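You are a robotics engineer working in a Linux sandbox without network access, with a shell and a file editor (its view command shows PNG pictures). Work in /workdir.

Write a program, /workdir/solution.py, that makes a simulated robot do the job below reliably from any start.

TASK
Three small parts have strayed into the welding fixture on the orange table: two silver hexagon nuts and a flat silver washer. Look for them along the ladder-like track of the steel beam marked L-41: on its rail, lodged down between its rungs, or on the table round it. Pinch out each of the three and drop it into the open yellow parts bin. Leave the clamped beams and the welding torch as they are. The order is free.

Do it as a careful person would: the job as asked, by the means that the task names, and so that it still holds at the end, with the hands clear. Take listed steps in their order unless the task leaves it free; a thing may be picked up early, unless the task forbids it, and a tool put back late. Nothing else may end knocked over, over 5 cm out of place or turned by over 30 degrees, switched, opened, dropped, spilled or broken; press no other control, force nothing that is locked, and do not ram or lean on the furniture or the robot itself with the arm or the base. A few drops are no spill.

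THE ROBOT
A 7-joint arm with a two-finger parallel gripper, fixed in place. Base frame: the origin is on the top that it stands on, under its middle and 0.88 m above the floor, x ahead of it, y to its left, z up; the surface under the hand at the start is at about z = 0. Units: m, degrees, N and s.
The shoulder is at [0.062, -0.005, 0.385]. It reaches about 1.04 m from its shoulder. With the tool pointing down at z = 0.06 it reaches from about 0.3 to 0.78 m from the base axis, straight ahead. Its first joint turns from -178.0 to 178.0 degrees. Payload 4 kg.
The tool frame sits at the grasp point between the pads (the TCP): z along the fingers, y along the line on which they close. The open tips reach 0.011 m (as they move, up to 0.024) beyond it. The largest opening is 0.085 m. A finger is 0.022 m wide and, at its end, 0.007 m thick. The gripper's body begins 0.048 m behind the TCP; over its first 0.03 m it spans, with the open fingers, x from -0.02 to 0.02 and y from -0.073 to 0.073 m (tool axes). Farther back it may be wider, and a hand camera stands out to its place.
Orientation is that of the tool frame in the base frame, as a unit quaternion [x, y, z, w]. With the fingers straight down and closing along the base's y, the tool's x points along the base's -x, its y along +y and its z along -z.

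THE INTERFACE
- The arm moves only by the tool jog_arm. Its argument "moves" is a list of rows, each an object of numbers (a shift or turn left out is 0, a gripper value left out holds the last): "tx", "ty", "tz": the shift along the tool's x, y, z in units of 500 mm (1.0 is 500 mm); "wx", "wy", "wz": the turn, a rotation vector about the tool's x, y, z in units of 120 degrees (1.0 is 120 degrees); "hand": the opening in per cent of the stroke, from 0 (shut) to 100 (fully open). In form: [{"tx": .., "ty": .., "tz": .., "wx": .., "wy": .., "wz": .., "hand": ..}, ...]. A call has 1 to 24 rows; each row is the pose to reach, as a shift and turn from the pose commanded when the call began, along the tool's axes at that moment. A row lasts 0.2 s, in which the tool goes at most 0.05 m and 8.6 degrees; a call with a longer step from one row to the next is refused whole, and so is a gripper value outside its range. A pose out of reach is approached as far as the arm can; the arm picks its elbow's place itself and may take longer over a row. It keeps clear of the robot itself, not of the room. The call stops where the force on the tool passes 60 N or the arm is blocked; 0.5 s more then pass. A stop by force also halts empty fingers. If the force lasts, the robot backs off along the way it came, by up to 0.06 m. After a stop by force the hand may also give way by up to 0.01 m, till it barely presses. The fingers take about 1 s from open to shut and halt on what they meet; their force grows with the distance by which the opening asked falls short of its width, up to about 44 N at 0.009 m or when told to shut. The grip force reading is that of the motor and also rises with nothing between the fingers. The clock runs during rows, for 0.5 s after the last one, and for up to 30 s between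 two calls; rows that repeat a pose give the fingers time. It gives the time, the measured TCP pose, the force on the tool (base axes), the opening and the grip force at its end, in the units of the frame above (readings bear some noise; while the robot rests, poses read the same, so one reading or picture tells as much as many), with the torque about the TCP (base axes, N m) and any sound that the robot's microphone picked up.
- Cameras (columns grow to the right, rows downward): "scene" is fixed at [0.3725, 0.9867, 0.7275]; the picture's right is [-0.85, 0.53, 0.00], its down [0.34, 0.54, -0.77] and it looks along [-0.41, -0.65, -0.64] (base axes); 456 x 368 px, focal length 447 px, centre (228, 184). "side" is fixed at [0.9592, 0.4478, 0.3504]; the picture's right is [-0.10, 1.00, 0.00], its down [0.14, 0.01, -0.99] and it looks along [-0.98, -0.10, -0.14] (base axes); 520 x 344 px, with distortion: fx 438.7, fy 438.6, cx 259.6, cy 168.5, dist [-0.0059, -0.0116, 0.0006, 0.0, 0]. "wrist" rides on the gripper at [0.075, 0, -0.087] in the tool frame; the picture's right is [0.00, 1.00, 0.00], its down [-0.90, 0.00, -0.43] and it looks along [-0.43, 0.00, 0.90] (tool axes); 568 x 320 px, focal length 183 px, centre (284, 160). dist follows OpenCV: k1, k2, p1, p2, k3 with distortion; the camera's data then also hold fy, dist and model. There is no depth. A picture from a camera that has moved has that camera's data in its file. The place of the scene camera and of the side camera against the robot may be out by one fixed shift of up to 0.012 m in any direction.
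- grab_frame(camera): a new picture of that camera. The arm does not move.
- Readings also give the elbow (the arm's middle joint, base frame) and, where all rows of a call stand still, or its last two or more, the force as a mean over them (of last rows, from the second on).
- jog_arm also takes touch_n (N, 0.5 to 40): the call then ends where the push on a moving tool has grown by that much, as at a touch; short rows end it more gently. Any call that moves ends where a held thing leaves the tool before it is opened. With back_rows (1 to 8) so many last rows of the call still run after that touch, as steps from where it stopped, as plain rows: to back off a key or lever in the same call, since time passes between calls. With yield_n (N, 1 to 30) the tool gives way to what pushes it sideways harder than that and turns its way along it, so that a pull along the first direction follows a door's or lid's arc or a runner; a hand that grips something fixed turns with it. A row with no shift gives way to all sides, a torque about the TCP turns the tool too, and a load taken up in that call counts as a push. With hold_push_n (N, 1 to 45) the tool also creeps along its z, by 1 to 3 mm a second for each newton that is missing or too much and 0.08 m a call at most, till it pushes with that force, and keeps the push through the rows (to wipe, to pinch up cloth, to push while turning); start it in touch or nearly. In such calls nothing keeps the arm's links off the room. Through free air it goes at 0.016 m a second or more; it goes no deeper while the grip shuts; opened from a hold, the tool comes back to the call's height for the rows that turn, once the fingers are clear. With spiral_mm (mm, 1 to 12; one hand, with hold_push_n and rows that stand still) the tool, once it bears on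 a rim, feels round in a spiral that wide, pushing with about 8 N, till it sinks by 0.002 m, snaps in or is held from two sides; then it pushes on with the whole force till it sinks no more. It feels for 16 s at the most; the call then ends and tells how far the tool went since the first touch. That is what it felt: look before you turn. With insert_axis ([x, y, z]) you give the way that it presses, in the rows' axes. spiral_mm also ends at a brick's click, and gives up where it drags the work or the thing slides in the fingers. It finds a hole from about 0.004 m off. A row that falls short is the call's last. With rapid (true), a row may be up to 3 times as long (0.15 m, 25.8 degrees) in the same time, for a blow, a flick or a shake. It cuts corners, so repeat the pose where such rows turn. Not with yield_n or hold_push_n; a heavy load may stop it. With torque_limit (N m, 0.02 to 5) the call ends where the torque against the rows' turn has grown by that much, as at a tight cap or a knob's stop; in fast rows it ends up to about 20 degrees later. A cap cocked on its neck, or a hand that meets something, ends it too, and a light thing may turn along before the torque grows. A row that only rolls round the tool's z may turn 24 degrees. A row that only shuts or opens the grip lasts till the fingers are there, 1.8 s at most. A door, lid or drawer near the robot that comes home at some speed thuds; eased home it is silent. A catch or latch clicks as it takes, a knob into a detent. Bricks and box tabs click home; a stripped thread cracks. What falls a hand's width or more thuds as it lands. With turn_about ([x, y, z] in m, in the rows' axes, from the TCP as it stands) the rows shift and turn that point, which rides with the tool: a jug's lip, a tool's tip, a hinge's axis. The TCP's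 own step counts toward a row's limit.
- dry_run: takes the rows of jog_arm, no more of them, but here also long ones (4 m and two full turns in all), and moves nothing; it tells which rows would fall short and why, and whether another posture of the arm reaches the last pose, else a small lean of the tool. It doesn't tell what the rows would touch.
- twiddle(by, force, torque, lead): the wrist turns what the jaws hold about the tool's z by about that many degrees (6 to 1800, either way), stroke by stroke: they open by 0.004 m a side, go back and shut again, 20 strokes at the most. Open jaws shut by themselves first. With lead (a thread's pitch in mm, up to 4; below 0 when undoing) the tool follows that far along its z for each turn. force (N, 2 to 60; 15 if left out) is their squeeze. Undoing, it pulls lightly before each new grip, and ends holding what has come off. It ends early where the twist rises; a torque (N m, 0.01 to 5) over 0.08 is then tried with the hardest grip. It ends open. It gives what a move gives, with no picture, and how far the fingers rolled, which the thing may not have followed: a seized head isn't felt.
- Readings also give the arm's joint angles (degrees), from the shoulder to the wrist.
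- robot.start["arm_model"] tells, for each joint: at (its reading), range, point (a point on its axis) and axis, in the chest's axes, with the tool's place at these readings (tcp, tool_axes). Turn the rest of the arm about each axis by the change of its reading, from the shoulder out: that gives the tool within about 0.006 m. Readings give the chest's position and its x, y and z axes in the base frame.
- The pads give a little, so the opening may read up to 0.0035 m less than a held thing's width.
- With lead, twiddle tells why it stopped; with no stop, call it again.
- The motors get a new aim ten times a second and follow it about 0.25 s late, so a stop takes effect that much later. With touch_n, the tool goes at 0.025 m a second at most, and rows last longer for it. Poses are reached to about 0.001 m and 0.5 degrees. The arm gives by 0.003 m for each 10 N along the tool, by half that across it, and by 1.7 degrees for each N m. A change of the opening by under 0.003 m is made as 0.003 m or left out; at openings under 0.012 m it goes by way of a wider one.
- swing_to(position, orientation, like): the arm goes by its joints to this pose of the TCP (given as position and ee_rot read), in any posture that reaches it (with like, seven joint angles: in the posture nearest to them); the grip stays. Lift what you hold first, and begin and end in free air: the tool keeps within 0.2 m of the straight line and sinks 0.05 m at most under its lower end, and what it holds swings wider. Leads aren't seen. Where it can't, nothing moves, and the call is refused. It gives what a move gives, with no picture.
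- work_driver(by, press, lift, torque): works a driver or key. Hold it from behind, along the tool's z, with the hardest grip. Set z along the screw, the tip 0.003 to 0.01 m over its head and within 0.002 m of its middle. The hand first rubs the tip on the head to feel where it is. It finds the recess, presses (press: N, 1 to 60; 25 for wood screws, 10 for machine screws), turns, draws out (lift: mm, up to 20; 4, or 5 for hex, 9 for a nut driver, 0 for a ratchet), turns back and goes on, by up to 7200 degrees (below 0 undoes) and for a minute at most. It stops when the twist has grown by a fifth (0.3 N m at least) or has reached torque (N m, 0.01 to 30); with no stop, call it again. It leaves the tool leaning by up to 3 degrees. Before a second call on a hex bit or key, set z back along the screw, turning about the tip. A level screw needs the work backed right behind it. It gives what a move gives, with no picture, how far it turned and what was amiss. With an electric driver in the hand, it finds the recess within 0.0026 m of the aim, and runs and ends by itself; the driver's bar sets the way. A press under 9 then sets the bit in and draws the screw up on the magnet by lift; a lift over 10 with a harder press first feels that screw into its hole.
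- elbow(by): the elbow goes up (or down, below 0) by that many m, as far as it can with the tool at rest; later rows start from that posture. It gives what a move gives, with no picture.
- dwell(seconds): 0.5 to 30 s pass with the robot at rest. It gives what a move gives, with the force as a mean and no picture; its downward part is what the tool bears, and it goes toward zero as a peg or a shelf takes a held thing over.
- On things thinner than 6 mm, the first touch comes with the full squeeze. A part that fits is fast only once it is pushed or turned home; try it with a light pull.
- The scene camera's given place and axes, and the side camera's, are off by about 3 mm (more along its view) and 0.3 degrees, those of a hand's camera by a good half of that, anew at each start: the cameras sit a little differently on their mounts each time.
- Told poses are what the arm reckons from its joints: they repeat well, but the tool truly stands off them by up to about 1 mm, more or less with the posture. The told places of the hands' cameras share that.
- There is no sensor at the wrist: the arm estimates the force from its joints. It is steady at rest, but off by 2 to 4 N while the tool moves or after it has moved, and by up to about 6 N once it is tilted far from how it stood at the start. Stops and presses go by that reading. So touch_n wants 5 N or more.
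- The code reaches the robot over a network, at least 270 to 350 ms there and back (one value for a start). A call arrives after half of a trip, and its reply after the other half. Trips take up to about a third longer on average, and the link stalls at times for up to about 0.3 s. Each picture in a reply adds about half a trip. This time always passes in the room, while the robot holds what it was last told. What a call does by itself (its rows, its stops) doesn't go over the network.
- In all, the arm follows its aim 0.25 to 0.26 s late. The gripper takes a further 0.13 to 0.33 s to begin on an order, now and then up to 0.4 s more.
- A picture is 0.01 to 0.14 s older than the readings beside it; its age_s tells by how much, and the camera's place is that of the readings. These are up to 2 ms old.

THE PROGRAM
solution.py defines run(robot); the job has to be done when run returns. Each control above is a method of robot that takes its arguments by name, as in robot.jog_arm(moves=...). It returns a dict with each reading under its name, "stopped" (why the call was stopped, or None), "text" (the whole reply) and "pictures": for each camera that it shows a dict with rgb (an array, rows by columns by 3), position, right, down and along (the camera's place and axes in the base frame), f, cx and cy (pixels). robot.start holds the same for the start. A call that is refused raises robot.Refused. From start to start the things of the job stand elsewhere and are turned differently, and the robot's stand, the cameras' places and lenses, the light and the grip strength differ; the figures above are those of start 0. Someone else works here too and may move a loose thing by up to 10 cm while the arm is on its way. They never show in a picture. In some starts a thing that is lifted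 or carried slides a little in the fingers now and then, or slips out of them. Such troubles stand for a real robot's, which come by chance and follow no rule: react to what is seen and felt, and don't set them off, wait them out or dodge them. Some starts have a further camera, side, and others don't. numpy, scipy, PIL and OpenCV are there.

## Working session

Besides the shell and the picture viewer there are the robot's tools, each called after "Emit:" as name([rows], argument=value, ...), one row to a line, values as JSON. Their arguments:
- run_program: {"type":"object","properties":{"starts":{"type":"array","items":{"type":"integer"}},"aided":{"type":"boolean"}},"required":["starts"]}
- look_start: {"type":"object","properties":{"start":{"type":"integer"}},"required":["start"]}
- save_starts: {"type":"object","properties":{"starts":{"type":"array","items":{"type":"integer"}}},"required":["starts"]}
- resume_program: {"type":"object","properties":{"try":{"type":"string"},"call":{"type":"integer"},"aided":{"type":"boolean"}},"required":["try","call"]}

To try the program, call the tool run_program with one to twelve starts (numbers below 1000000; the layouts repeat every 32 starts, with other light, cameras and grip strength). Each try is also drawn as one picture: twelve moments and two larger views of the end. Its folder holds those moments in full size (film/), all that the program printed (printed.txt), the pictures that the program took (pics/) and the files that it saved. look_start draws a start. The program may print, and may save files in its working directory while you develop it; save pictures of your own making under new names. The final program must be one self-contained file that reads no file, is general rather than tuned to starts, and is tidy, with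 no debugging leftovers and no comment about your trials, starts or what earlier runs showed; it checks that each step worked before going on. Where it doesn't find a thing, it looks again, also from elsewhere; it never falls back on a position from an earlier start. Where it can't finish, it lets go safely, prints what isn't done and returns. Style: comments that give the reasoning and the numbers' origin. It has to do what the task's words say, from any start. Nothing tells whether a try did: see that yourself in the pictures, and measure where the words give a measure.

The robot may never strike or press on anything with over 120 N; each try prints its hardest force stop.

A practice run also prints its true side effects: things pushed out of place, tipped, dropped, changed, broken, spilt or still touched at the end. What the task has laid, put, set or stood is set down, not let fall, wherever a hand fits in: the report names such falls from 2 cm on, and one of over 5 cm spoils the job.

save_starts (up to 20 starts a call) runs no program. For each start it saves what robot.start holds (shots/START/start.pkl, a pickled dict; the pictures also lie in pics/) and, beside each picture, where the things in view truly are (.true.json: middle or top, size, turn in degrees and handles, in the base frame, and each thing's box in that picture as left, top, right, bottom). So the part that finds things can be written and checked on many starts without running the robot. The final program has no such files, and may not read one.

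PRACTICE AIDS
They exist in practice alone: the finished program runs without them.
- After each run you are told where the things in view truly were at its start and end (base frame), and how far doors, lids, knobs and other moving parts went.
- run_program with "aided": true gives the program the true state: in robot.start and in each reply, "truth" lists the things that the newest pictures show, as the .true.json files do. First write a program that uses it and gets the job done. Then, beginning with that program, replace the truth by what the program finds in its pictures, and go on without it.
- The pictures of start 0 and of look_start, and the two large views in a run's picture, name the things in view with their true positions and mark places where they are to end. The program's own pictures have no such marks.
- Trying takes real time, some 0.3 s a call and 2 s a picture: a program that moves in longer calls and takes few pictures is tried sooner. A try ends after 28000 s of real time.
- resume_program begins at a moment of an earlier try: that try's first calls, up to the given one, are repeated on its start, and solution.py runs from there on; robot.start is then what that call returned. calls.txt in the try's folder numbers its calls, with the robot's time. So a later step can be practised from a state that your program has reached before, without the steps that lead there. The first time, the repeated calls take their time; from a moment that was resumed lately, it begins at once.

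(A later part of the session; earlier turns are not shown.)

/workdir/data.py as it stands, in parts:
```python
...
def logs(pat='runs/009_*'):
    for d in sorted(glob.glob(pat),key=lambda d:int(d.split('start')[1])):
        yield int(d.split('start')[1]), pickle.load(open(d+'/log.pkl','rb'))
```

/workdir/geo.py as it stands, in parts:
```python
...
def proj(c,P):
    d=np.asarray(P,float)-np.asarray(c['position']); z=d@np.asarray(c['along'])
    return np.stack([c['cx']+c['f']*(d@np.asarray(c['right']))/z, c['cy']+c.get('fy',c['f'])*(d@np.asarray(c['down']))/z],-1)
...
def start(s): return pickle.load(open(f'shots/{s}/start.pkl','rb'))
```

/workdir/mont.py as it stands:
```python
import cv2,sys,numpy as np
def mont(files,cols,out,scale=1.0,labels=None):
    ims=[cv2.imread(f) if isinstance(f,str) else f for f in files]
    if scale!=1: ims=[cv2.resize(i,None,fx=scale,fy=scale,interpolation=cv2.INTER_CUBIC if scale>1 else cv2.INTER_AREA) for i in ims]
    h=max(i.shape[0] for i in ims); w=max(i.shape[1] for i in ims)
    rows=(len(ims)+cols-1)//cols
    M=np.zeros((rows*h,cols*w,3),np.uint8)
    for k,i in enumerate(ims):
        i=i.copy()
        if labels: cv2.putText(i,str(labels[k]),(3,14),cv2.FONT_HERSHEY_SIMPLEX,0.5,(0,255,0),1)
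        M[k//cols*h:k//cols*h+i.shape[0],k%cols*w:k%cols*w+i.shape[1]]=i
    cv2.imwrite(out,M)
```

View /workdir/my/a.png

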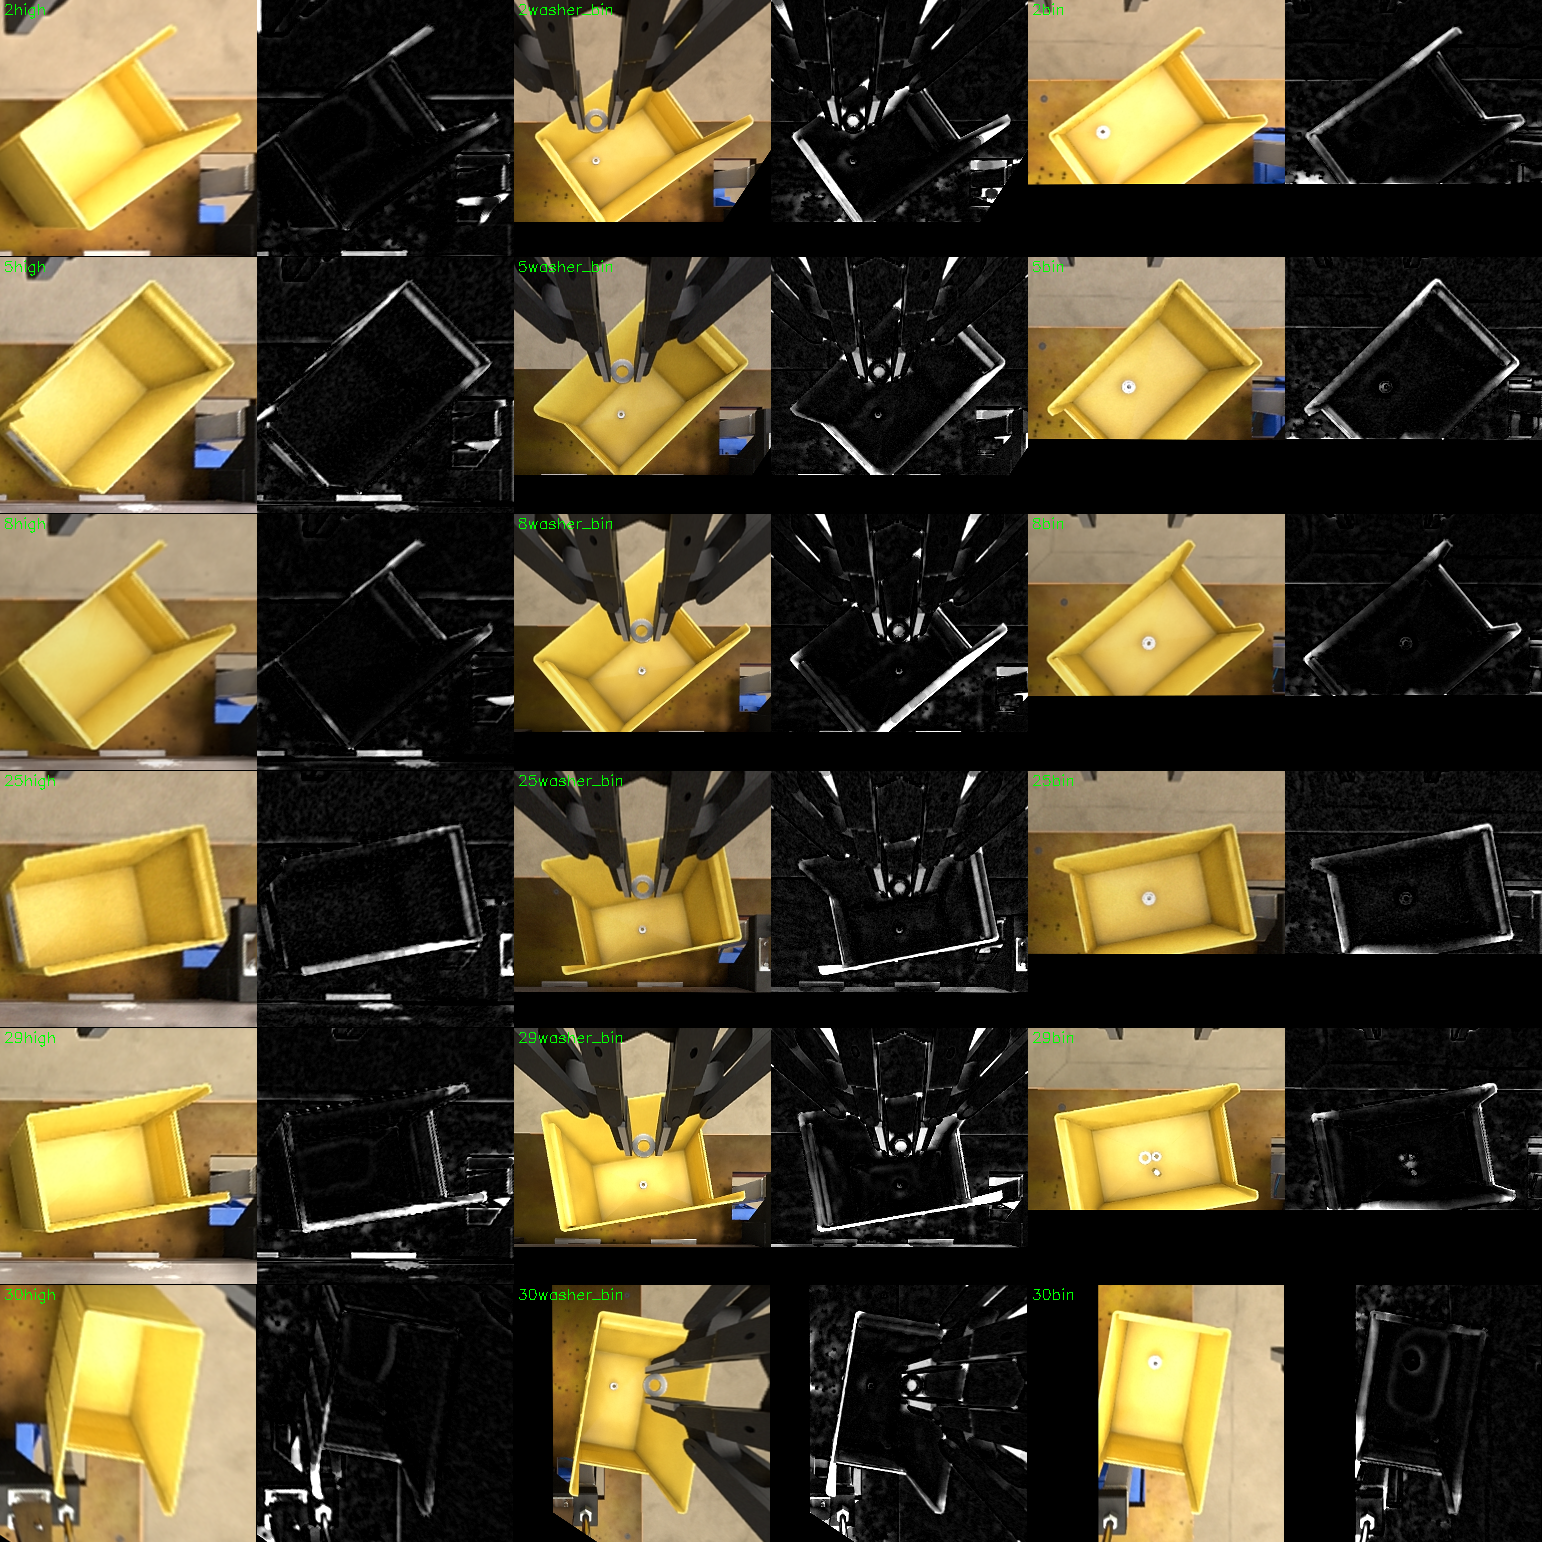

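```bash
mkdir -p /workdir/src && cd /workdir && cat > src/p0_head.py <<'E'
"""Pick two nuts and a washer out of the welding fixture and drop them into the yellow bin."""
from dataclasses import dataclass

import cv2
import numpy as np
from scipy import ndimage
from scipy.spatial.transform import Rotation

# ---------------------------------------------------------------------------------------------
# The things. Lengths in m, angles in degrees, heights above the table (z = 0).
# ---------------------------------------------------------------------------------------------

# The beam's section, from the bin's side: a wide rail, the gap with the rungs, a thin strip.
RAIL, GAP, STRIP, BEAM_TOP = 0.050, 0.060, 0.010, 0.070
RUNG_WIDTH, RUNG_TOP = 0.030, 0.065

# The bin. One short wall, the front, is lower than the other three.
BIN_LENGTH, BIN_WIDTH, BIN_TOP, BIN_FRONT_TOP, BIN_FLOOR = 0.235, 0.150, 0.125, 0.068, 0.004


@dataclass(frozen=True)
class Kind:
    name: str
    hole: float       # radius of the hole
    inner: float      # the top face is whole out to this radius ...
    outer: float      # ... and nothing of the part lies beyond this one
    height: float
    opening: float    # of the jaws on the way down: about 4 mm of play a side


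# M10 nut: 16 mm across the flats, 18.5 mm across the corners. M12 washer: 24 x 13 x 2.5 mm.
NUT = Kind('nut', 0.0043, 0.0080, 0.0093, 0.008, 0.027)
WASHER = Kind('washer', 0.0065, 0.0120, 0.0120, 0.0025, 0.032)
WANTED = (NUT, NUT, WASHER)


def heading(angle):
    """The level unit vector that points at this angle."""
    return np.array([np.cos(np.radians(angle)), np.sin(np.radians(angle)), 0.0])


def wrap(angle):
    return (angle + 180.0) % 360.0 - 180.0


def at_height(point, z):
    return np.array([point[0], point[1], z])


def level_distance(a, b):
    return float(np.hypot(a[0] - b[0], a[1] - b[1]))


def span(half, step):
    """Evenly spaced values from -half to half, with 0 in the middle."""
    count = int(round(half / step))
    return np.arange(-count, count + 1) * step


def grid(origin, angle, ahead, left):
    """Level points round the origin: rows go ahead at this angle, columns go to the left of it."""
    return (np.asarray(origin, float) + ahead[:, None, None] * heading(angle)
            + left[None, :, None] * heading(angle + 90))


def peak(scores):
    """The index of the highest score; unseen places (NaN) never win."""
    return np.unravel_index(np.argmax(np.nan_to_num(scores, nan=-np.inf)), scores.shape)

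E
cat > src/p1_see.py <<'E'

# ---------------------------------------------------------------------------------------------
# Seeing. Every search lays a grid on a level plane of the room and reads a picture there, so
# that shapes have their true size whatever the camera's place.
# ---------------------------------------------------------------------------------------------

# Where the hand, at any opening, may stand in the wrist camera's picture (column, row).
HAND_OUTLINE = np.array([(186, 173), (382, 173), (492, 236), (568, 296), (568, 320), (0, 320),
                         (0, 296), (76, 236)])


class View:
    """One picture and its camera."""

    def __init__(self, picture, tool_axes=None):
        rgb = np.array(picture['rgb'], np.float32)
        if tool_axes is not None:
            rgb[cv2.fillPoly(np.zeros(rgb.shape[:2], np.uint8), [HAND_OUTLINE], 1) > 0] = np.nan
        red, green, blue = rgb.transpose(2, 0, 1)
        # The orange table and the yellow bin have next to no blue in them, bare metal has much.
        self.metal = np.ascontiguousarray(blue)
        self.yellow = np.minimum(red, green) - 0.8 * blue
        self.tool_axes = tool_axes
        self.origin = np.array(picture['position'], float)
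        self.axes = np.array([picture['right'], picture['down'], picture['along']], float)
        self.focal = picture['f']
        self.centre = np.array([picture['cx'], picture['cy']]) - 0.5

    def read(self, channel, points):
        """The channel's values at a grid of points; NaN where the picture doesn't show them."""
        local = (points - self.origin) @ self.axes.T
        pixels = self.centre + self.focal * local[..., :2] / np.maximum(local[..., 2:], 1e-3)
        pixels = np.clip(pixels, -10, 10000).astype(np.float32)
        return cv2.remap(channel, pixels, None, cv2.INTER_LINEAR, borderValue=np.nan)

    def slide(self, point, z):
        """The point at height z on the line of sight through the given one."""
        return self.origin + (point - self.origin) * (z - self.origin[2]) / (point[2] - self.origin[2])


def step_up(values, axis, reach, cap):
    """How much the values rise across each place, capped so that no short stretch decides."""
    rise = np.roll(values, -reach, axis) - np.roll(values, reach, axis)
    return np.nan_to_num(np.clip(rise / cap, -1, 1))


@dataclass
class Bin:
    centre: np.ndarray
    angle: float      # from the low front toward the back
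    score: float


def yellow_spots(view):
    """Places within the arm's range where something bin-sized is yellow, the yellowest first."""
    step = 0.01
    points = grid((0, 0, BIN_TOP / 2), 0, span(1.0, step), span(1.0, step))
    yellow = ndimage.uniform_filter(np.nan_to_num(view.read(view.yellow, points)), round(0.12 / step))
    radius = np.linalg.norm(points[..., :2], axis=-1)
    best = (yellow == ndimage.maximum_filter(yellow, round(0.3 / step))) & (radius > 0.25) & (radius < 0.95)
    return sorted(zip(yellow[best], points[best]), key=lambda spot: -spot[0])


def fit_bin(views, near, within):
    """Fit the rim's outline to the edges where the yellow ends. A score of 1 is a whole rim."""
    step = 0.0025
    half_length, half_width = round(BIN_LENGTH / 2 / step), round(BIN_WIDTH / 2 / step)
    offsets = span(within + BIN_LENGTH / 2 + 2 * step, step)
    allowed = np.hypot(*np.meshgrid(offsets, offsets)) <= within
    best = Bin(np.array(near), 0.0, -np.inf)
    for angle in range(0, 360, 3):
        top = grid(at_height(near, BIN_TOP), angle, offsets, offsets)
        low = grid(at_height(near, BIN_FRONT_TOP), angle, offsets, offsets)
        score = 0
        for view in views:
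            rim, front = view.read(view.yellow, top), view.read(view.yellow, low)
            sides = ndimage.uniform_filter1d(step_up(rim, 1, 1, 25), 2 * half_length, 0)
            back = ndimage.uniform_filter1d(step_up(rim, 0, 1, 25), 2 * half_width, 1)
            front = ndimage.uniform_filter1d(step_up(front, 0, 1, 25), 2 * half_width, 1)
            score = score + (np.roll(sides, half_width, 1) - np.roll(sides, -half_width, 1)
                             + np.roll(front, half_length, 0) - np.roll(back, -half_length, 0))
        score = np.where(allowed, score / (4 * len(views)), np.nan)
        index = peak(score)
        if score[index] > best.score:
            best = Bin(at_height(top[index], 0), float(angle), float(score[index]))
    return best

E
cat > build.sh <<'E'
#!/bin/bash
cd /workdir; cat src/p[0-9]_*.py > sol.py
E
chmod +x build.sh; ./build.sh
cat > e_bin.py <<'E'
from sol import *; from data import *; import geo, json, time
from scipy.spatial.transform import Rotation
def tb(s): 
    import glob
    for f in glob.glob(f'shots/{s}/pics/*.true.json'):
        for t in json.load(open(f))['things']:
            if t['name']=='parts bin': return t
for s in range(40):
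    st=geo.start(s); b=tb(s); out=[]
    for c,p in st['pictures'].items():
        sp=yellow_spots(View(p,np.eye(3) if c=='wrist' else None))
        out.append(c+' '+' '.join(f'{v:.0f}/{level_distance(q,b["centre"])*100:.0f}' for v,q in sp[:2]))
    print(s,' | '.join(out))
E
python3 e_bin.py
```

```text
0 scene 151/6 48/36 | wrist 101/37 75/43 | side 100/29 19/59
1 scene 135/4 47/122 | wrist 135/3 94/24 | side 109/7 28/72
2 scene 130/4 67/48 | wrist 142/7 132/34 | side 124/9 62/55
3 scene 150/5 66/41 | wrist 141/2 60/54 | side 128/7 42/105
4 scene 129/6 54/70 | wrist 131/4 37/85 | side 140/20 42/101
5 scene 129/3 61/73 | wrist 101/11 96/38 | side 127/4 58/41
6 scene 113/28 37/51 | wrist 116/53 77/34 | side 113/28 35/154
7 scene 109/22 27/146 | wrist 129/7 111/34 | side 147/8 44/48
8 scene 116/14 19/52 | wrist 96/11 95/35 | side 121/9 58/38
9 scene 139/6 51/115 | wrist 85/40 61/40 | side 131/14 130/21
10 scene 142/8 48/142 | wrist 131/5 100/28 | side 115/25 35/97
11 scene 141/4 65/41 | wrist 137/5 31/73 | side 123/20 37/117
12 scene 99/28 33/49 | wrist 99/56 75/45 | side 91/32 30/151
13 scene 137/5 53/56 | wrist 110/9 103/26 | side 103/14 24/110
14 scene 149/9 55/117 | wrist 124/6 21/97 | side 125/5 79/33
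15 scene 153/11 61/37 | wrist 100/39 77/34 | side 140/8 75/43
16 scene 151/3 61/47 | wrist 140/4 102/30 | side 110/8 0/159
17 scene 138/9 54/39 | wrist 140/4 29/73 | side 147/20 42/125
18 scene 133/3 105/36 | wrist 84/11 46/56 | side 127/3 68/38
19 scene 145/3 61/43 | wrist 98/34 84/14 | side 121/7 44/106
20 scene 132/3 65/34 | wrist 116/6 23/57 | side 120/16 33/88
21 scene 132/8 81/38 | wrist 131/7 30/65 | side 102/11 34/90
22 scene 150/4 82/48 | wrist 111/46 84/35 | side 126/16 28/79
23 scene 157/8 61/84 | wrist 153/8 112/40 | side 131/6 88/50
24 scene 117/18 35/101 | wrist 103/11 97/29 | side 147/8 55/46
25 scene 135/5 66/50 | wrist 119/6 86/32 | side 142/13 43/155
26 scene 146/11 57/52 | wrist 108/49 79/34 | side 117/29 32/140
27 scene 128/6 46/34 | wrist 94/12 55/40 | side 101/23 23/112
28 scene 143/4 77/53 | wrist 129/1 96/37 | side 109/26 27/144
29 scene 141/5 57/76 | wrist 118/12 89/29 | side 112/14 49/49
30 scene 99/24 29/139 | wrist 86/61 72/38 | side 120/14 51/54
31 scene 129/4 55/54 | wrist 101/55 77/45 | side 149/8 57/34
32 scene 132/8 44/130 | wrist 89/37 60/124 | side 124/5 80/35
33 scene 125/9 77/43 | wrist 124/2 37/92 | side 88/10 30/118
34 scene 144/3 67/47 | wrist 130/4 101/34 | side 151/0 64/40
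35 scene 141/4 51/103 | wrist 123/2 11/106 | side 156/13 60/39
36 scene 141/7 75/40 | wrist 107/38 80/30 | side 150/11 59/44
37 scene 129/4 61/49 | wrist 93/46 72/33 | side 115/4 80/32
38 scene 135/5 57/45 | wrist 136/5 110/42 | side 96/28 28/32
39 scene 126/5 48/44 | wrist 94/47 66/35 | side 121/3 93/38
```

```bash
cd /workdir && cat > e_bin.py <<'E'
from sol import *; from data import *; import geo, json, time
from mont import mont
def tb(s): 
    import glob
    for f in glob.glob(f'shots/{s}/pics/*.true.json'):
        for t in json.load(open(f))['things']:
            if t['name']=='parts bin': return t
mont([f'shots/{s}/pics/000_scene.png' for s in (6,12,30,7,24,8)],3,'my/a.png',labels=(6,12,30,7,24,8))
for s,L in logs():
    out=[]
    for n,c,o in L:
        if n in('high','nut_bin','washer_bin','bin'):
            b=[t for t in o['truth'] if t['name']=='parts bin'][0]
            t0=time.time()
            f=fit_bin([View(o['pictures'][c],np.eye(3))],np.array(b['centre'])+[0.05,-0.04,0],0.13)
            out.append(f'{n[:3]} {f.score:.2f} {level_distance(f.centre,b["centre"])*1000:.0f} {wrap(f.angle-90-b["yaw"]):.0f}')
    print(s,' | '.join(out),round(time.time()-t0,1))
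E
python3 e_bin.py
```

```text
2 hig 0.83 6 0 | nut 0.63 4 0 | was 0.52 3 0 | nut 0.51 4 0 | bin 0.64 4 0 0.5
4 hig 0.94 1 -1 | nut 0.44 1 -1 | was 0.45 1 -1 | nut 0.44 1 -1 | bin 0.72 3 -1 0.5
5 hig 0.83 6 -3 | nut 0.59 4 0 | was 0.49 1 0 | nut 0.49 1 0 | bin 0.72 1 0 0.5
6 hig 0.80 1 1 | nut 0.46 0 -2 | was 0.55 2 1 | nut 0.55 2 1 | bin 0.69 2 1 0.5
7 hig 0.94 2 0 | nut 0.53 1 0 | was 0.54 3 0 | nut 0.55 1 0 | bin 0.72 2 0 0.5
8 hig 0.96 3 -1 | nut 0.57 4 -1 | was 0.48 3 -1 | nut 0.48 3 -1 | bin 0.69 3 -1 0.4
9 hig 0.67 2 -180 | nut 0.48 2 0 | was 0.39 2 3 | nut 0.39 3 0 | bin 0.64 25 -180 0.5
11 hig 0.96 3 -1 | nut 0.58 1 -1 | was 0.57 1 -1 | nut 0.56 1 -1 | bin 0.79 2 -1 0.4
24 hig 0.83 5 0 | nut 0.57 2 0 | was 0.56 3 0 | nut 0.57 3 0 | bin 0.76 1 0 0.4
25 hig 0.96 5 1 | nut 0.52 2 1 | was 0.52 2 1 | nut 0.51 2 1 | bin 0.76 3 1 0.4
29 hig 0.97 3 -1 | nut 0.53 1 -1 | was 0.54 3 -1 | nut 0.55 4 -1 | bin 0.72 1 -1 0.5
30 hig 0.59 4 0 | nut 0.47 2 0 | was 0.55 2 1 | nut 0.55 1 1 | bin 0.76 4 1 0.5
```

View /workdir/my/a.png

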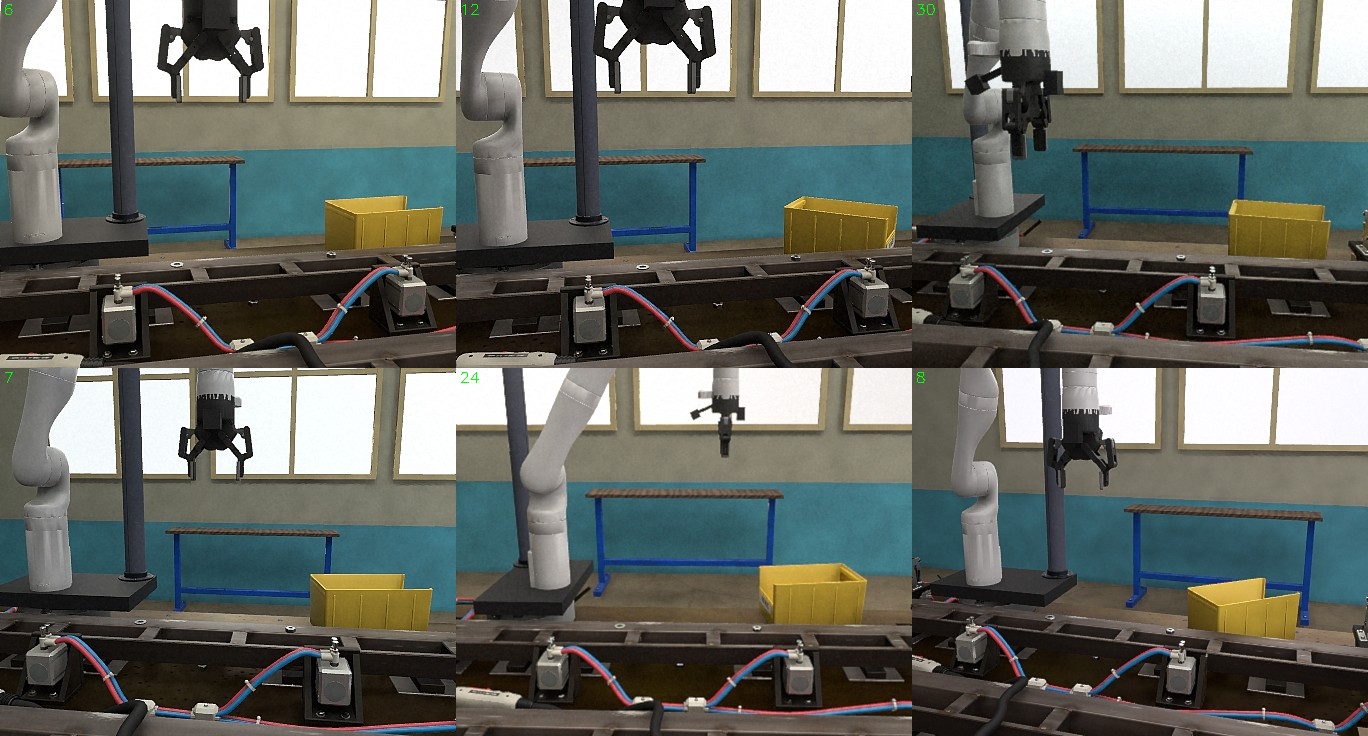

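```bash
cd /workdir && cat > t2.py <<'E'
from sol import *; from data import *; from mont import mont
ims=[]
for s,L in logs():
    if s not in (9,30): continue
    for n,c,o in L:
        if n in('high','washer_bin','bin'):
            ims.append(o['pictures'][c]['rgb'][...,::-1].copy())
    for n,c,o in L:
        if n in('high','washer_bin','bin'):
            v=View(o['pictures'][c],np.eye(3))
            ims.append(cv2.applyColorMap(np.clip(np.nan_to_num(v.yellow)*1.3,0,255).astype(np.uint8),cv2.COLORMAP_JET))
mont(ims,3,'my/a.png')
E
python3 t2.py
```

```text
(no output)
```

View /workdir/my/a.png

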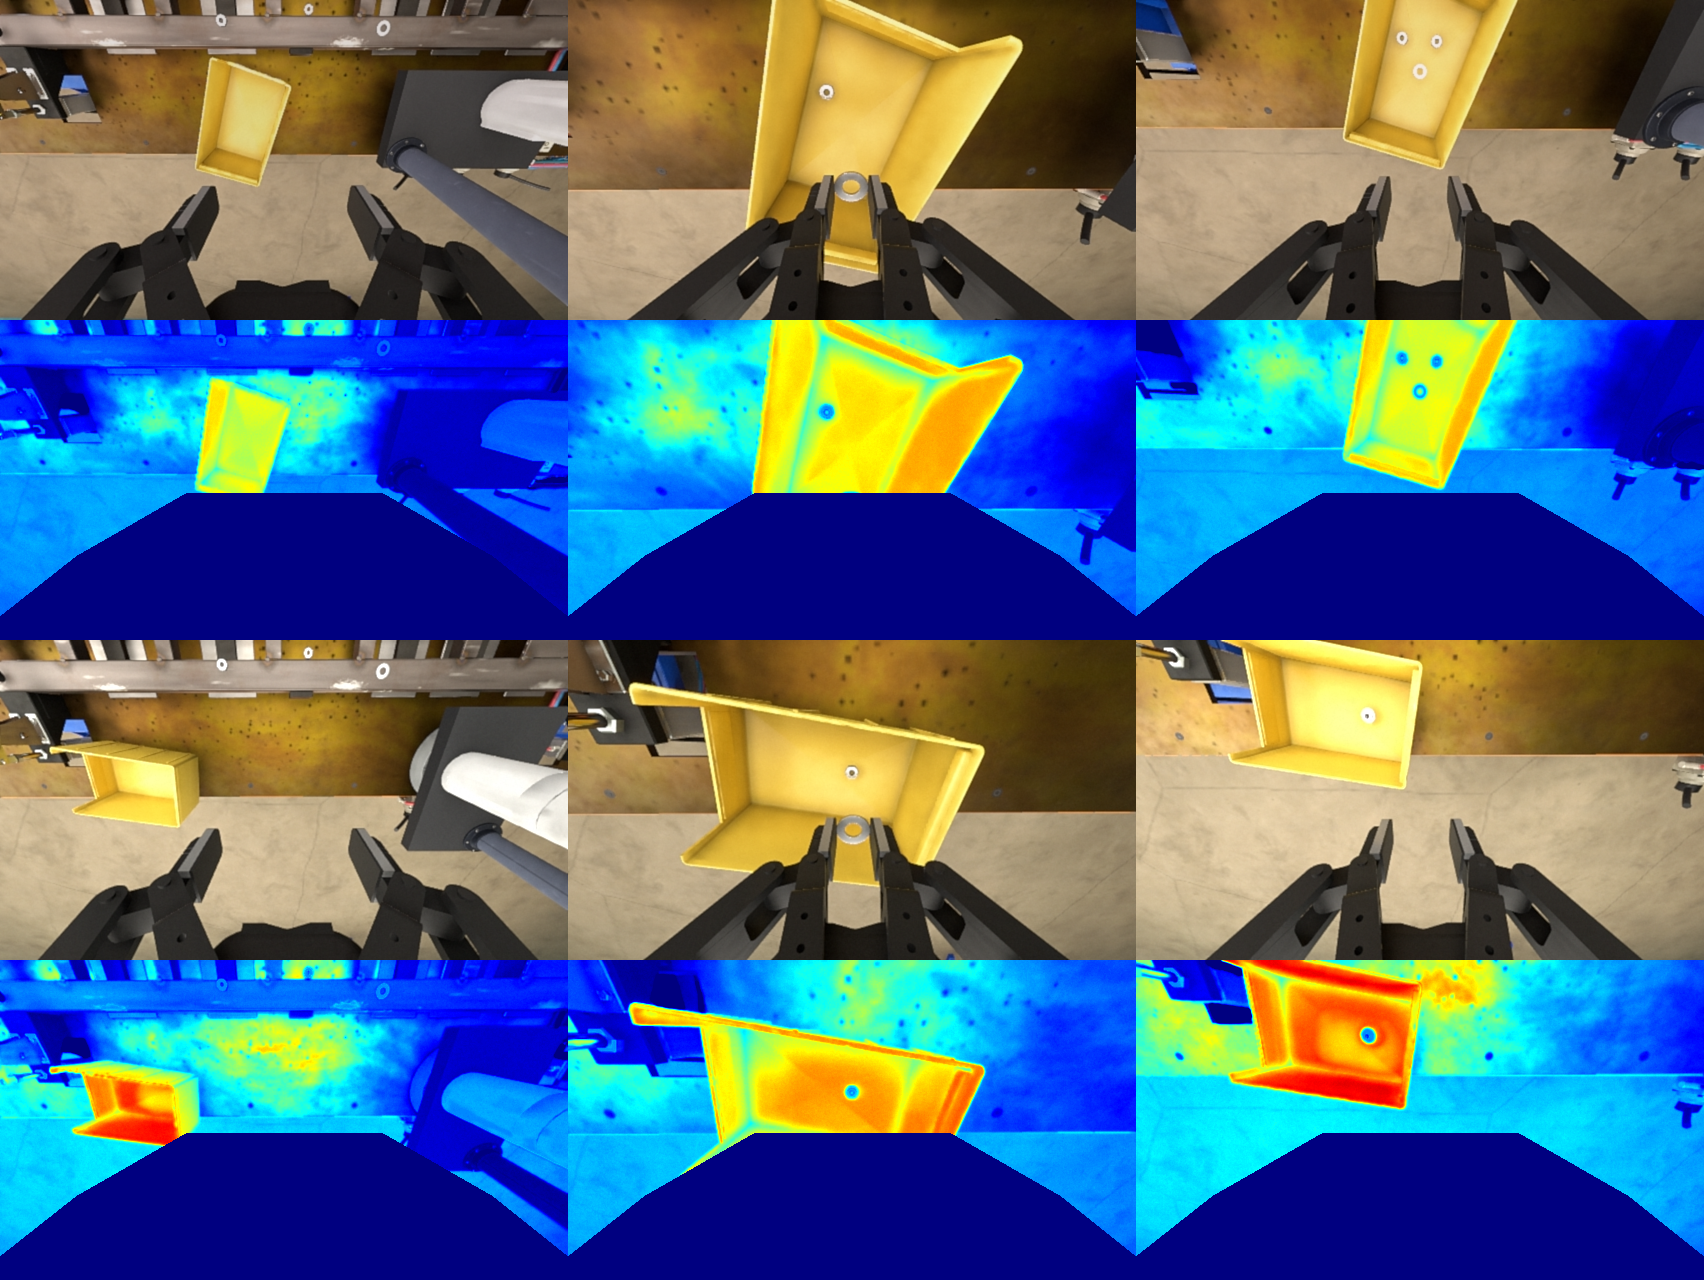

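```bash
cd /workdir && python3 - <<'E'
import re
s=open('src/p1_see.py').read()
s=s.replace("self.yellow = np.minimum(red, green) - 0.8 * blue","self.yellow = green - 0.5 * blue")
s=s.replace("""    points = grid((0, 0, BIN_TOP / 2), 0, span(1.0, step), span(1.0, step))
    yellow = ndimage.uniform_filter(np.nan_to_num(view.read(view.yellow, points)), round(0.12 / step))""","""    points = grid((0, 0, 0.7 * BIN_TOP), 0, span(1.0, step), span(1.0, step))
    yellow = np.nan_to_num(view.read(view.yellow - 0.5 * view.metal, points))
    yellow = ndimage.uniform_filter(yellow, round(0.12 / step))""")
s+='''
@dataclass
class Beam:
    origin: np.ndarray    # a point under the middle line of the gap
    angle: float          # the way across it, from the wide rail toward the thin strip
    score: float

    def place(self, across, along, z=0.0):
        return at_height(self.origin + across * heading(self.angle) + along * heading(self.angle + 90), z)

    def coordinates(self, points):
        offset = np.asarray(points) - self.origin
        return offset @ heading(self.angle), offset @ heading(self.angle + 90)


def fit_beam(views, near, angles, within, length, step):
    """Find the four long edges of the rail and the strip. A score of 1 is all four throughout."""
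    edges = ((-GAP / 2 - RAIL, 1), (-GAP / 2, -1), (GAP / 2, 1), (GAP / 2 + STRIP, -1))
    across = span(within + GAP + RAIL, step)
    best = Beam(np.array(near), 0.0, -np.inf)
    for angle in angles:
        points = grid(at_height(near, BEAM_TOP), angle, across, span(length / 2, 0.005))
        rise = np.mean([step_up(view.read(view.metal, points), 0, round(0.002 / step), 40).mean(axis=1)
                        for view in views], axis=0)
        score = sum(sign * np.roll(rise, -round(edge / step)) for edge, sign in edges) / 4
        score = np.where(abs(across) <= within, score, np.nan)
        index, = peak(score)
        if score[index] > best.score:
            best = Beam(at_height(near + across[index] * heading(angle), 0), float(angle), float(score[index]))
    return best

'''
open('src/p1_see.py','w').write(s)
E
./build.sh; cat > e_beam.py <<'E'
from sol import *; from data import *; import geo, json, time
from mont import mont
strips=[]
def tb(s): 
    import glob
    for f in glob.glob(f'shots/{s}/pics/*.true.json'):
        for t in json.load(open(f))['things']:
            if t['name']=='parts bin': return t
print([round(level_distance(yellow_spots(View(geo.start(s)['pictures']['scene']))[0][1],tb(s)['centre'])*100) for s in range(40)])
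for s,L in logs():
    V={}
    for n,c,o in L:
        if c=='wrist': V.setdefault(n,[]).append((View(o['pictures'][c],np.eye(3)),o))
    v,o=V['high'][0]
    b=[t for t in o['truth'] if t['name']=='parts bin'][0]
    t0=time.time()
    fb=fit_bin([v],np.array(b['centre'])+[0.1,-0.1,0],0.3); t1=time.time()
    B=fit_beam([v],fb.centre,np.arange(0,360,1.5),0.35,0.7,0.002); t2=time.time()
    sv=[V['survey1'][0][0],V['survey2'][0][0]]
    B2=fit_beam(sv,B.origin,B.angle+span(2,0.25),0.015,0.7,0.0005)
    k=1 if s in(24,30) else 0
    print(s,f'bin {fb.score:.2f} {level_distance(fb.centre,b["centre"])*1000:.0f} {wrap(fb.angle-90-b["yaw"]):.0f} beam {B.score:.2f} {B.angle} {B.origin[k]:.4f} | {B2.score:.2f} {B2.angle} {B2.origin[k]:.4f}',round(t1-t0,1),round(t2-t1,1))
    if s in (2,8,24,30):
        for vv,oo in [V['survey1'][0],V['survey2'][0],V['nut_a'][1],V['nut_b'][1]]:
            org=B2.place(0,0.45-B2.origin[1-k],0.066)
            pts=grid(org,B2.angle,np.arange(-0.06,0.045,0.001),span(0.35,0.001))
            im=np.stack([vv.read(np.ascontiguousarray(oo['pictures']['wrist']['rgb'][...,c].astype(np.float32)),pts) for c in (2,1,0)],-1)
            strips.append(np.nan_to_num(im).astype(np.uint8))
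mont([np.vstack(strips[:8]),np.vstack(strips[8:])],2,'my/a.png')
E
python3 e_beam.py
```

```text
[6, 0, 3, 3, 4, 3, 14, 13, 6, 5, 6, 7, 16, 4, 6, 8, 4, 5, 6, 1, 7, 5, 2, 5, 10, 8, 6, 7, 7, 2, 14, 3, 5, 7, 4, 6, 5, 7, 4, 4]
2 bin 0.96 3 0 beam 0.21 0.0 0.2440 | 0.53 0.25 0.2400 1.5 0.7
4 bin 0.93 1 -1 beam 0.29 0.0 0.2407 | 0.69 -0.25 0.2402 1.6 0.7
5 bin 0.90 1 0 beam 0.25 0.0 0.2450 | 0.60 -0.25 0.2420 1.5 0.6
6 bin 0.94 1 1 beam 0.23 0.0 0.2390 | 0.51 -0.25 0.2405 1.4 0.6
7 bin 0.96 2 0 beam 0.22 180.0 0.1329 | 0.29 180.0 0.1299 1.4 0.6
8 bin 0.95 3 -1 beam 0.27 0.0 0.2448 | 0.63 -0.25 0.2438 1.6 0.7
9 bin 0.72 1 0 beam 0.25 180.0 0.2032 | 0.43 180.0 0.2022 1.5 0.7
11 bin 0.96 1 -1 beam 0.27 0.0 0.2432 | 0.70 -0.25 0.2407 1.7 0.7
24 bin 0.85 4 0 beam 0.23 270.0 -0.2453 | 0.57 269.75 -0.2433 1.5 0.6
25 bin 0.97 4 1 beam 0.27 0.0 0.2413 | 0.61 -0.25 0.2403 1.5 0.6
29 bin 0.97 1 -1 beam 0.25 180.0 0.2075 | 0.36 179.75 0.2035 1.4 0.6
30 bin 0.85 1 0 beam 0.24 90.0 -0.1305 | 0.27 90.0 -0.1295 1.4 0.6
```

View /workdir/my/a.png

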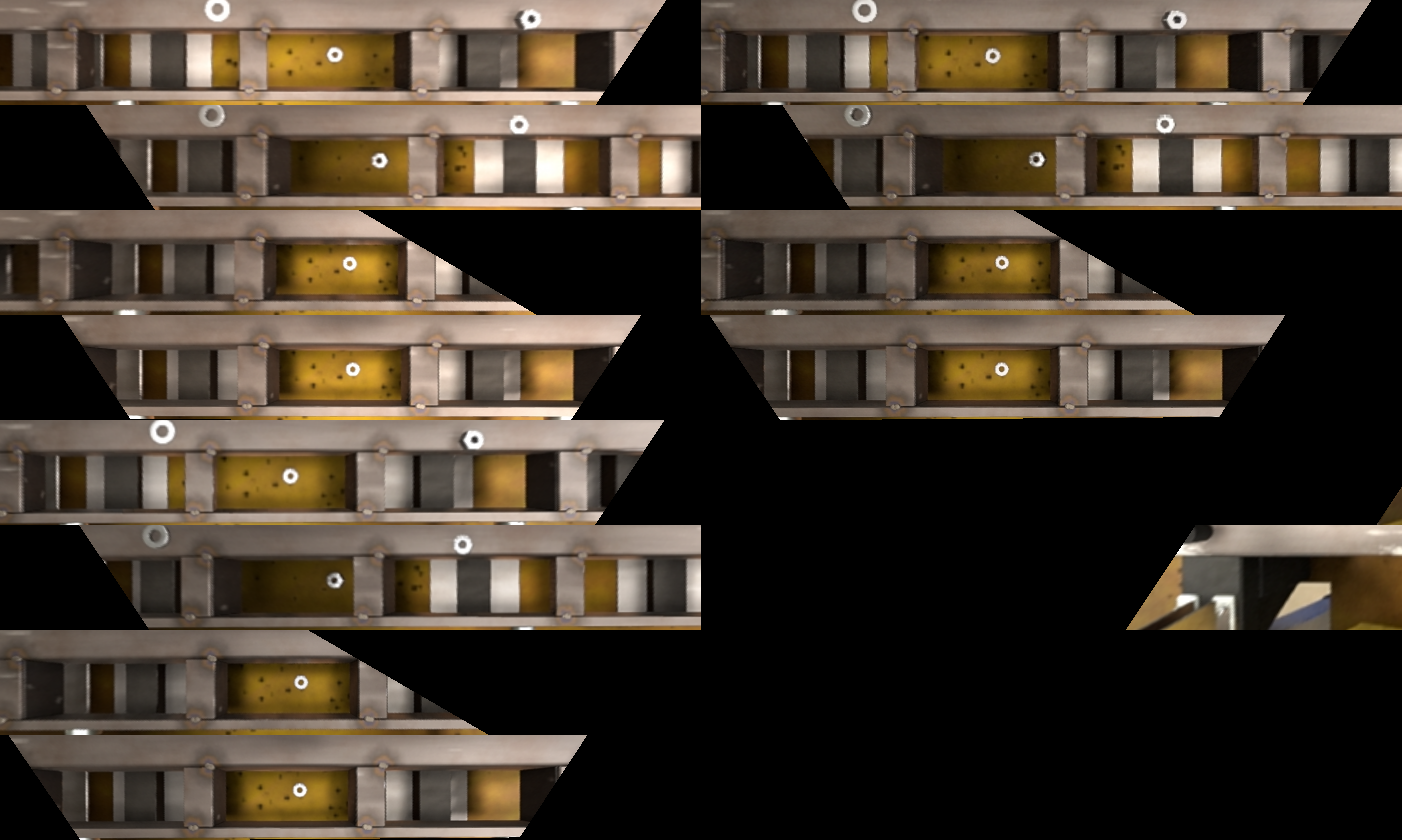

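```bash
cd /workdir && cat >> src/p1_see.py <<'E'

def ring_scores(view, kind, points):
    """How well a part of this kind, with the middle of its top at each point, explains the picture.

    The score is the lesser of two contrasts in grey levels: the top face against the hole, and the
    top face against its surroundings. Both must hold nearly all the way round, which scuffs, welds
    and edges don't manage; a quarter of the surroundings may be bright, like a plate next to it.
    """
    ways = [heading(angle) for angle in range(0, 360, 30)]
    face = np.array([view.read(view.metal, points + way * (kind.hole + kind.inner) / 2) for way in ways])
    around = np.array([view.read(view.metal, points + way * (kind.outer + 0.002)) for way in ways])
    hole = np.mean([view.read(view.metal, points + way * kind.hole * 0.4) for way in ways[::3]], axis=0)
    score = np.minimum(np.sort(face - around, axis=0)[2], np.sort(face, axis=0)[1] - hole)
    return np.where(np.isnan(around).any(axis=0), np.nan, score)


def fit_ring(view, kind, near, within):
    """The best ring within that distance of a point, at the point's height: (score, middle)."""
    offsets = span(within, 0.0005)
    points = grid(near, 0, offsets, offsets)
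    scores = np.nan_to_num(ring_scores(view, kind, points))
    index = peak(scores)
    if scores[index] <= 0:
        return 0.0, near
    # The score has a flat top, so the middle of that top is truer than its highest point.
    weights = np.maximum(scores - 0.6 * scores[index], 0)
    weights[np.linalg.norm(points - points[index], axis=-1) > kind.hole] = 0
    return float(scores[index]), np.tensordot(weights, points, 2) / weights.sum()

E
./build.sh; cat > e_ring.py <<'E'
from sol import *; from data import *; import geo, json, time
from mont import mont
import collections
res=collections.defaultdict(list); false=[]
for s,L in logs():
    errs=[]
    for n,c,o in L:
        if c!='wrist': continue
        p=o['pictures'][c]; v=View(p,np.eye(3))
        T=[t for t in o['truth'] if t['name'] in('nut','washer')]
        if n[-2:] in('_a','_b') or n[-3:]=='pre':
            t=min([t for t in T if t['name']==n.split('_')[0]],key=lambda t:level_distance(t['centre'],v.origin if n[-3:]!='pre' else v.origin+v.axes[2]*0.15))
            K=NUT if t['name']=='nut' else WASHER; top=np.array(t['centre'])+[0,0,K.height/2]
            sc,q=fit_ring(v,K,top,0.008); sc2,_=fit_ring(v,WASHER if K is NUT else NUT,top,0.008)
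            y=v.axes[0]; x=np.cross(y,[0,0,-1.]); e=q-top
            key=n+('_cell' if top[2]<0.05 else ''); res[key].append((round(sc),round(sc2)))
            errs.append(f'{e@x*1000:.1f},{e@y*1000:.1f}')
        if n in('survey1','survey2','nut_a','washer_a'):
            best=None
            for K in (NUT,WASHER):
                for z in (0,0.07):
                    pts=grid(at_height(v.origin,z+K.height),0,span(0.3,0.0012),span(0.3,0.0012))
                    sc=np.nan_to_num(ring_scores(v,K,pts))
                    for i in np.argwhere((sc==ndimage.maximum_filter(sc,15))&(sc>25)):
                        q=pts[tuple(i)]
                        m=[t for t in T if level_distance(v.slide(q,t['centre'][2]+0.003),t['centre'])<0.012]
                        if m:
                            if m[0]['name']==K.name and abs(m[0]['centre'][2]-z)<0.01 and n[0]=='s': res['sv_'+K.name+str(z)].append((round(sc[tuple(i)]),round(level_distance(q,v.origin)*100)))
                        else:
                            u=geo.proj(p,q); false.append((float(sc[tuple(i)]),s,n,K.name,z,cv2.getRectSubPix(p['rgb'][...,::-1].copy(),(48,48),(float(u[0]),float(u[1])))))
    print(s,' '.join(errs))
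for k in res: print(k,res[k])
false.sort(key=lambda f:-f[0]); print(len(false))
mont([f[-1] for f in false[:30]],10,'my/a.png',3,labels=[f'{f[0]:.0f} {f[1]} {f[3][0]}{f[4]}' for f in false[:30]])
E
python3 e_ring.py
```

```text
2 -0.1,-0.8 0.1,-2.5 0.0,0.0 0.6,-0.9 0.2,-2.7 0.0,0.0 -0.3,-1.0 0.3,-2.3 0.6,-2.0
4 -1.4,-1.2 -1.8,-0.7 0.0,0.0 -1.4,-1.4 -2.0,-0.4 0.0,0.0 -2.3,-1.7 -1.5,-0.2 -0.7,-0.6
5 1.0,-0.1 -0.0,1.8 0.0,0.0 1.3,-0.0 -0.4,1.4 0.0,0.0 0.6,-0.2 0.4,2.1 -0.3,1.8
6 -2.0,-0.3 -2.0,-1.0 0.0,0.0 -2.1,-0.1 -2.1,-0.9 0.0,0.0 -2.5,0.1 -1.1,-0.7 -0.9,-0.5
7 0.3,0.7 -1.0,-0.1 0.0,0.0 -0.0,0.5 -1.0,-0.3 0.0,0.0 -0.4,0.8 -0.9,0.5 -1.1,0.3
8 1.6,0.8 2.2,0.7 0.0,0.0 2.0,0.7 2.1,0.7 0.0,0.0 1.1,0.5 2.6,1.0 2.1,1.2
9 2.3,-1.1 1.5,-0.7 0.0,0.0 2.5,-1.2 1.3,-0.8 0.0,0.0 1.5,-1.3 1.7,-0.5 1.2,-0.4
11 0.1,0.1 -0.3,-1.0 0.0,0.0 -0.2,0.2 -0.5,-1.2 0.0,0.0 -0.6,-0.0 0.2,-0.7 -0.7,-1.1
24 1.4,-0.1 0.9,-0.7 0.0,0.0 1.8,-0.4 0.6,-0.9 0.0,0.0 1.0,-0.1 1.2,-0.2 1.0,-0.5
25 -2.4,0.1 -1.3,1.3 0.0,0.0 -1.8,-0.1 -2.2,1.4 0.0,0.0 -2.5,-0.0 -1.3,1.9 -1.0,1.6
29 2.0,-0.8 0.6,-0.8 0.0,0.0 2.1,-0.5 0.6,-0.9 0.0,0.0 1.3,-0.6 1.1,-0.2 0.9,-0.8
30 -0.5,1.1 -0.9,0.4 0.0,0.0 -0.3,0.9 -0.6,0.2 0.0,0.0 -1.1,0.7 -0.1,0.5 -0.8,0.4
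sv_nut0 [(171, 10), (155, 15), (156, 5), (100, 20), (184, 5), (122, 20), (195, 5), (130, 20), (164, 5), (113, 20), (167, 5), (101, 20), (138, 5), (85, 20), (151, 5), (85, 20), (174, 5), (127, 20), (126, 1), (74, 25), (189, 0), (108, 25), (152, 5), (86, 20)]
sv_nut0.07 [(83, 27), (98, 4), (108, 22), (113, 5), (95, 22), (118, 5), (96, 22), (110, 5), (97, 22), (110, 5), (99, 22), (126, 5), (83, 22), (98, 5), (98, 22), (110, 5), (96, 22), (122, 5), (109, 17), (107, 9), (104, 17), (118, 9), (96, 22), (108, 5)]
sv_washer0.07 [(107, 6), (62, 29), (130, 10), (127, 10), (131, 10), (120, 10), (131, 10), (131, 10), (102, 10), (126, 10), (122, 10), (89, 14), (120, 14), (131, 10)]
nut_a [(102, 10), (127, 0), (115, 4), (115, 0), (111, 12), (116, 35), (97, 12), (101, 21), (121, 15), (118, 6), (95, 0), (120, 19)]
nut_b [(116, 6), (125, 0), (124, 29), (112, 0), (107, 12), (129, 21), (96, 7), (127, 22), (121, 1), (121, 15), (122, 2), (117, 22)]
nut_pre [(0, 0), (0, 0), (0, 0), (0, 0), (0, 0), (0, 0), (0, 0), (0, 0), (0, 0), (0, 0), (0, 0), (0, 0)]
washer_a [(77, 0), (113, 0), (104, 0), (101, 0), (101, 0), (119, 0), (91, 0), (113, 0), (111, 0), (124, 0), (102, 0), (118, 0)]
washer_b [(77, 0), (120, 0), (108, 0), (99, 0), (104, 0), (121, 0), (93, 0), (104, 0), (112, 0), (123, 0), (110, 0), (98, 0)]
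washer_pre [(0, 0), (0, 0), (0, 0), (0, 0), (0, 0), (0, 0), (0, 0), (0, 0), (0, 0), (0, 0), (0, 0), (0, 0)]
nut_a_cell [(183, 13), (196, 2), (199, 18), (195, 14), (188, 18), (199, 16), (176, 21), (186, 21), (192, 21), (188, 4), (204, 14), (194, 18)]
nut_b_cell [(183, 15), (188, 2), (186, 23), (199, 9), (195, 17), (205, 32), (164, 25), (190, 31), (189, 21), (165, 23), (203, 25), (193, 28)]
nut_pre_cell [(176, 29), (112, 12), (145, 27), (155, 3), (125, 26), (120, 25), (122, 35), (126, 40), (147, 26), (110, 20), (166, 16), (128, 20)]
0Traceback (most recent call last):
  File "/workdir/e_ring.py", line 34, in <module>
    mont([f[-1] for f in false[:30]],10,'my/a.png',3,labels=[f'{f[0]:.0f} {f[1]} {f[3][0]}{f[4]}' for f in false[:30]])
    ~~~~^^^^^^^^^^^^^^^^^^^^^^^^^^^^^^^^^^^^^^^^^^^^^^^^^^^^^^^^^^^^^^^^^^^^^^^^^^^^^^^^^^^^^^^^^^^^^^^^^^^^^^^^^^^^^^^
  File "/workdir/mont.py", line 5, in mont
    h=max(i.shape[0] for i in ims); w=max(i.shape[1] for i in ims)
ValueError: max() iterable argument is empty
```

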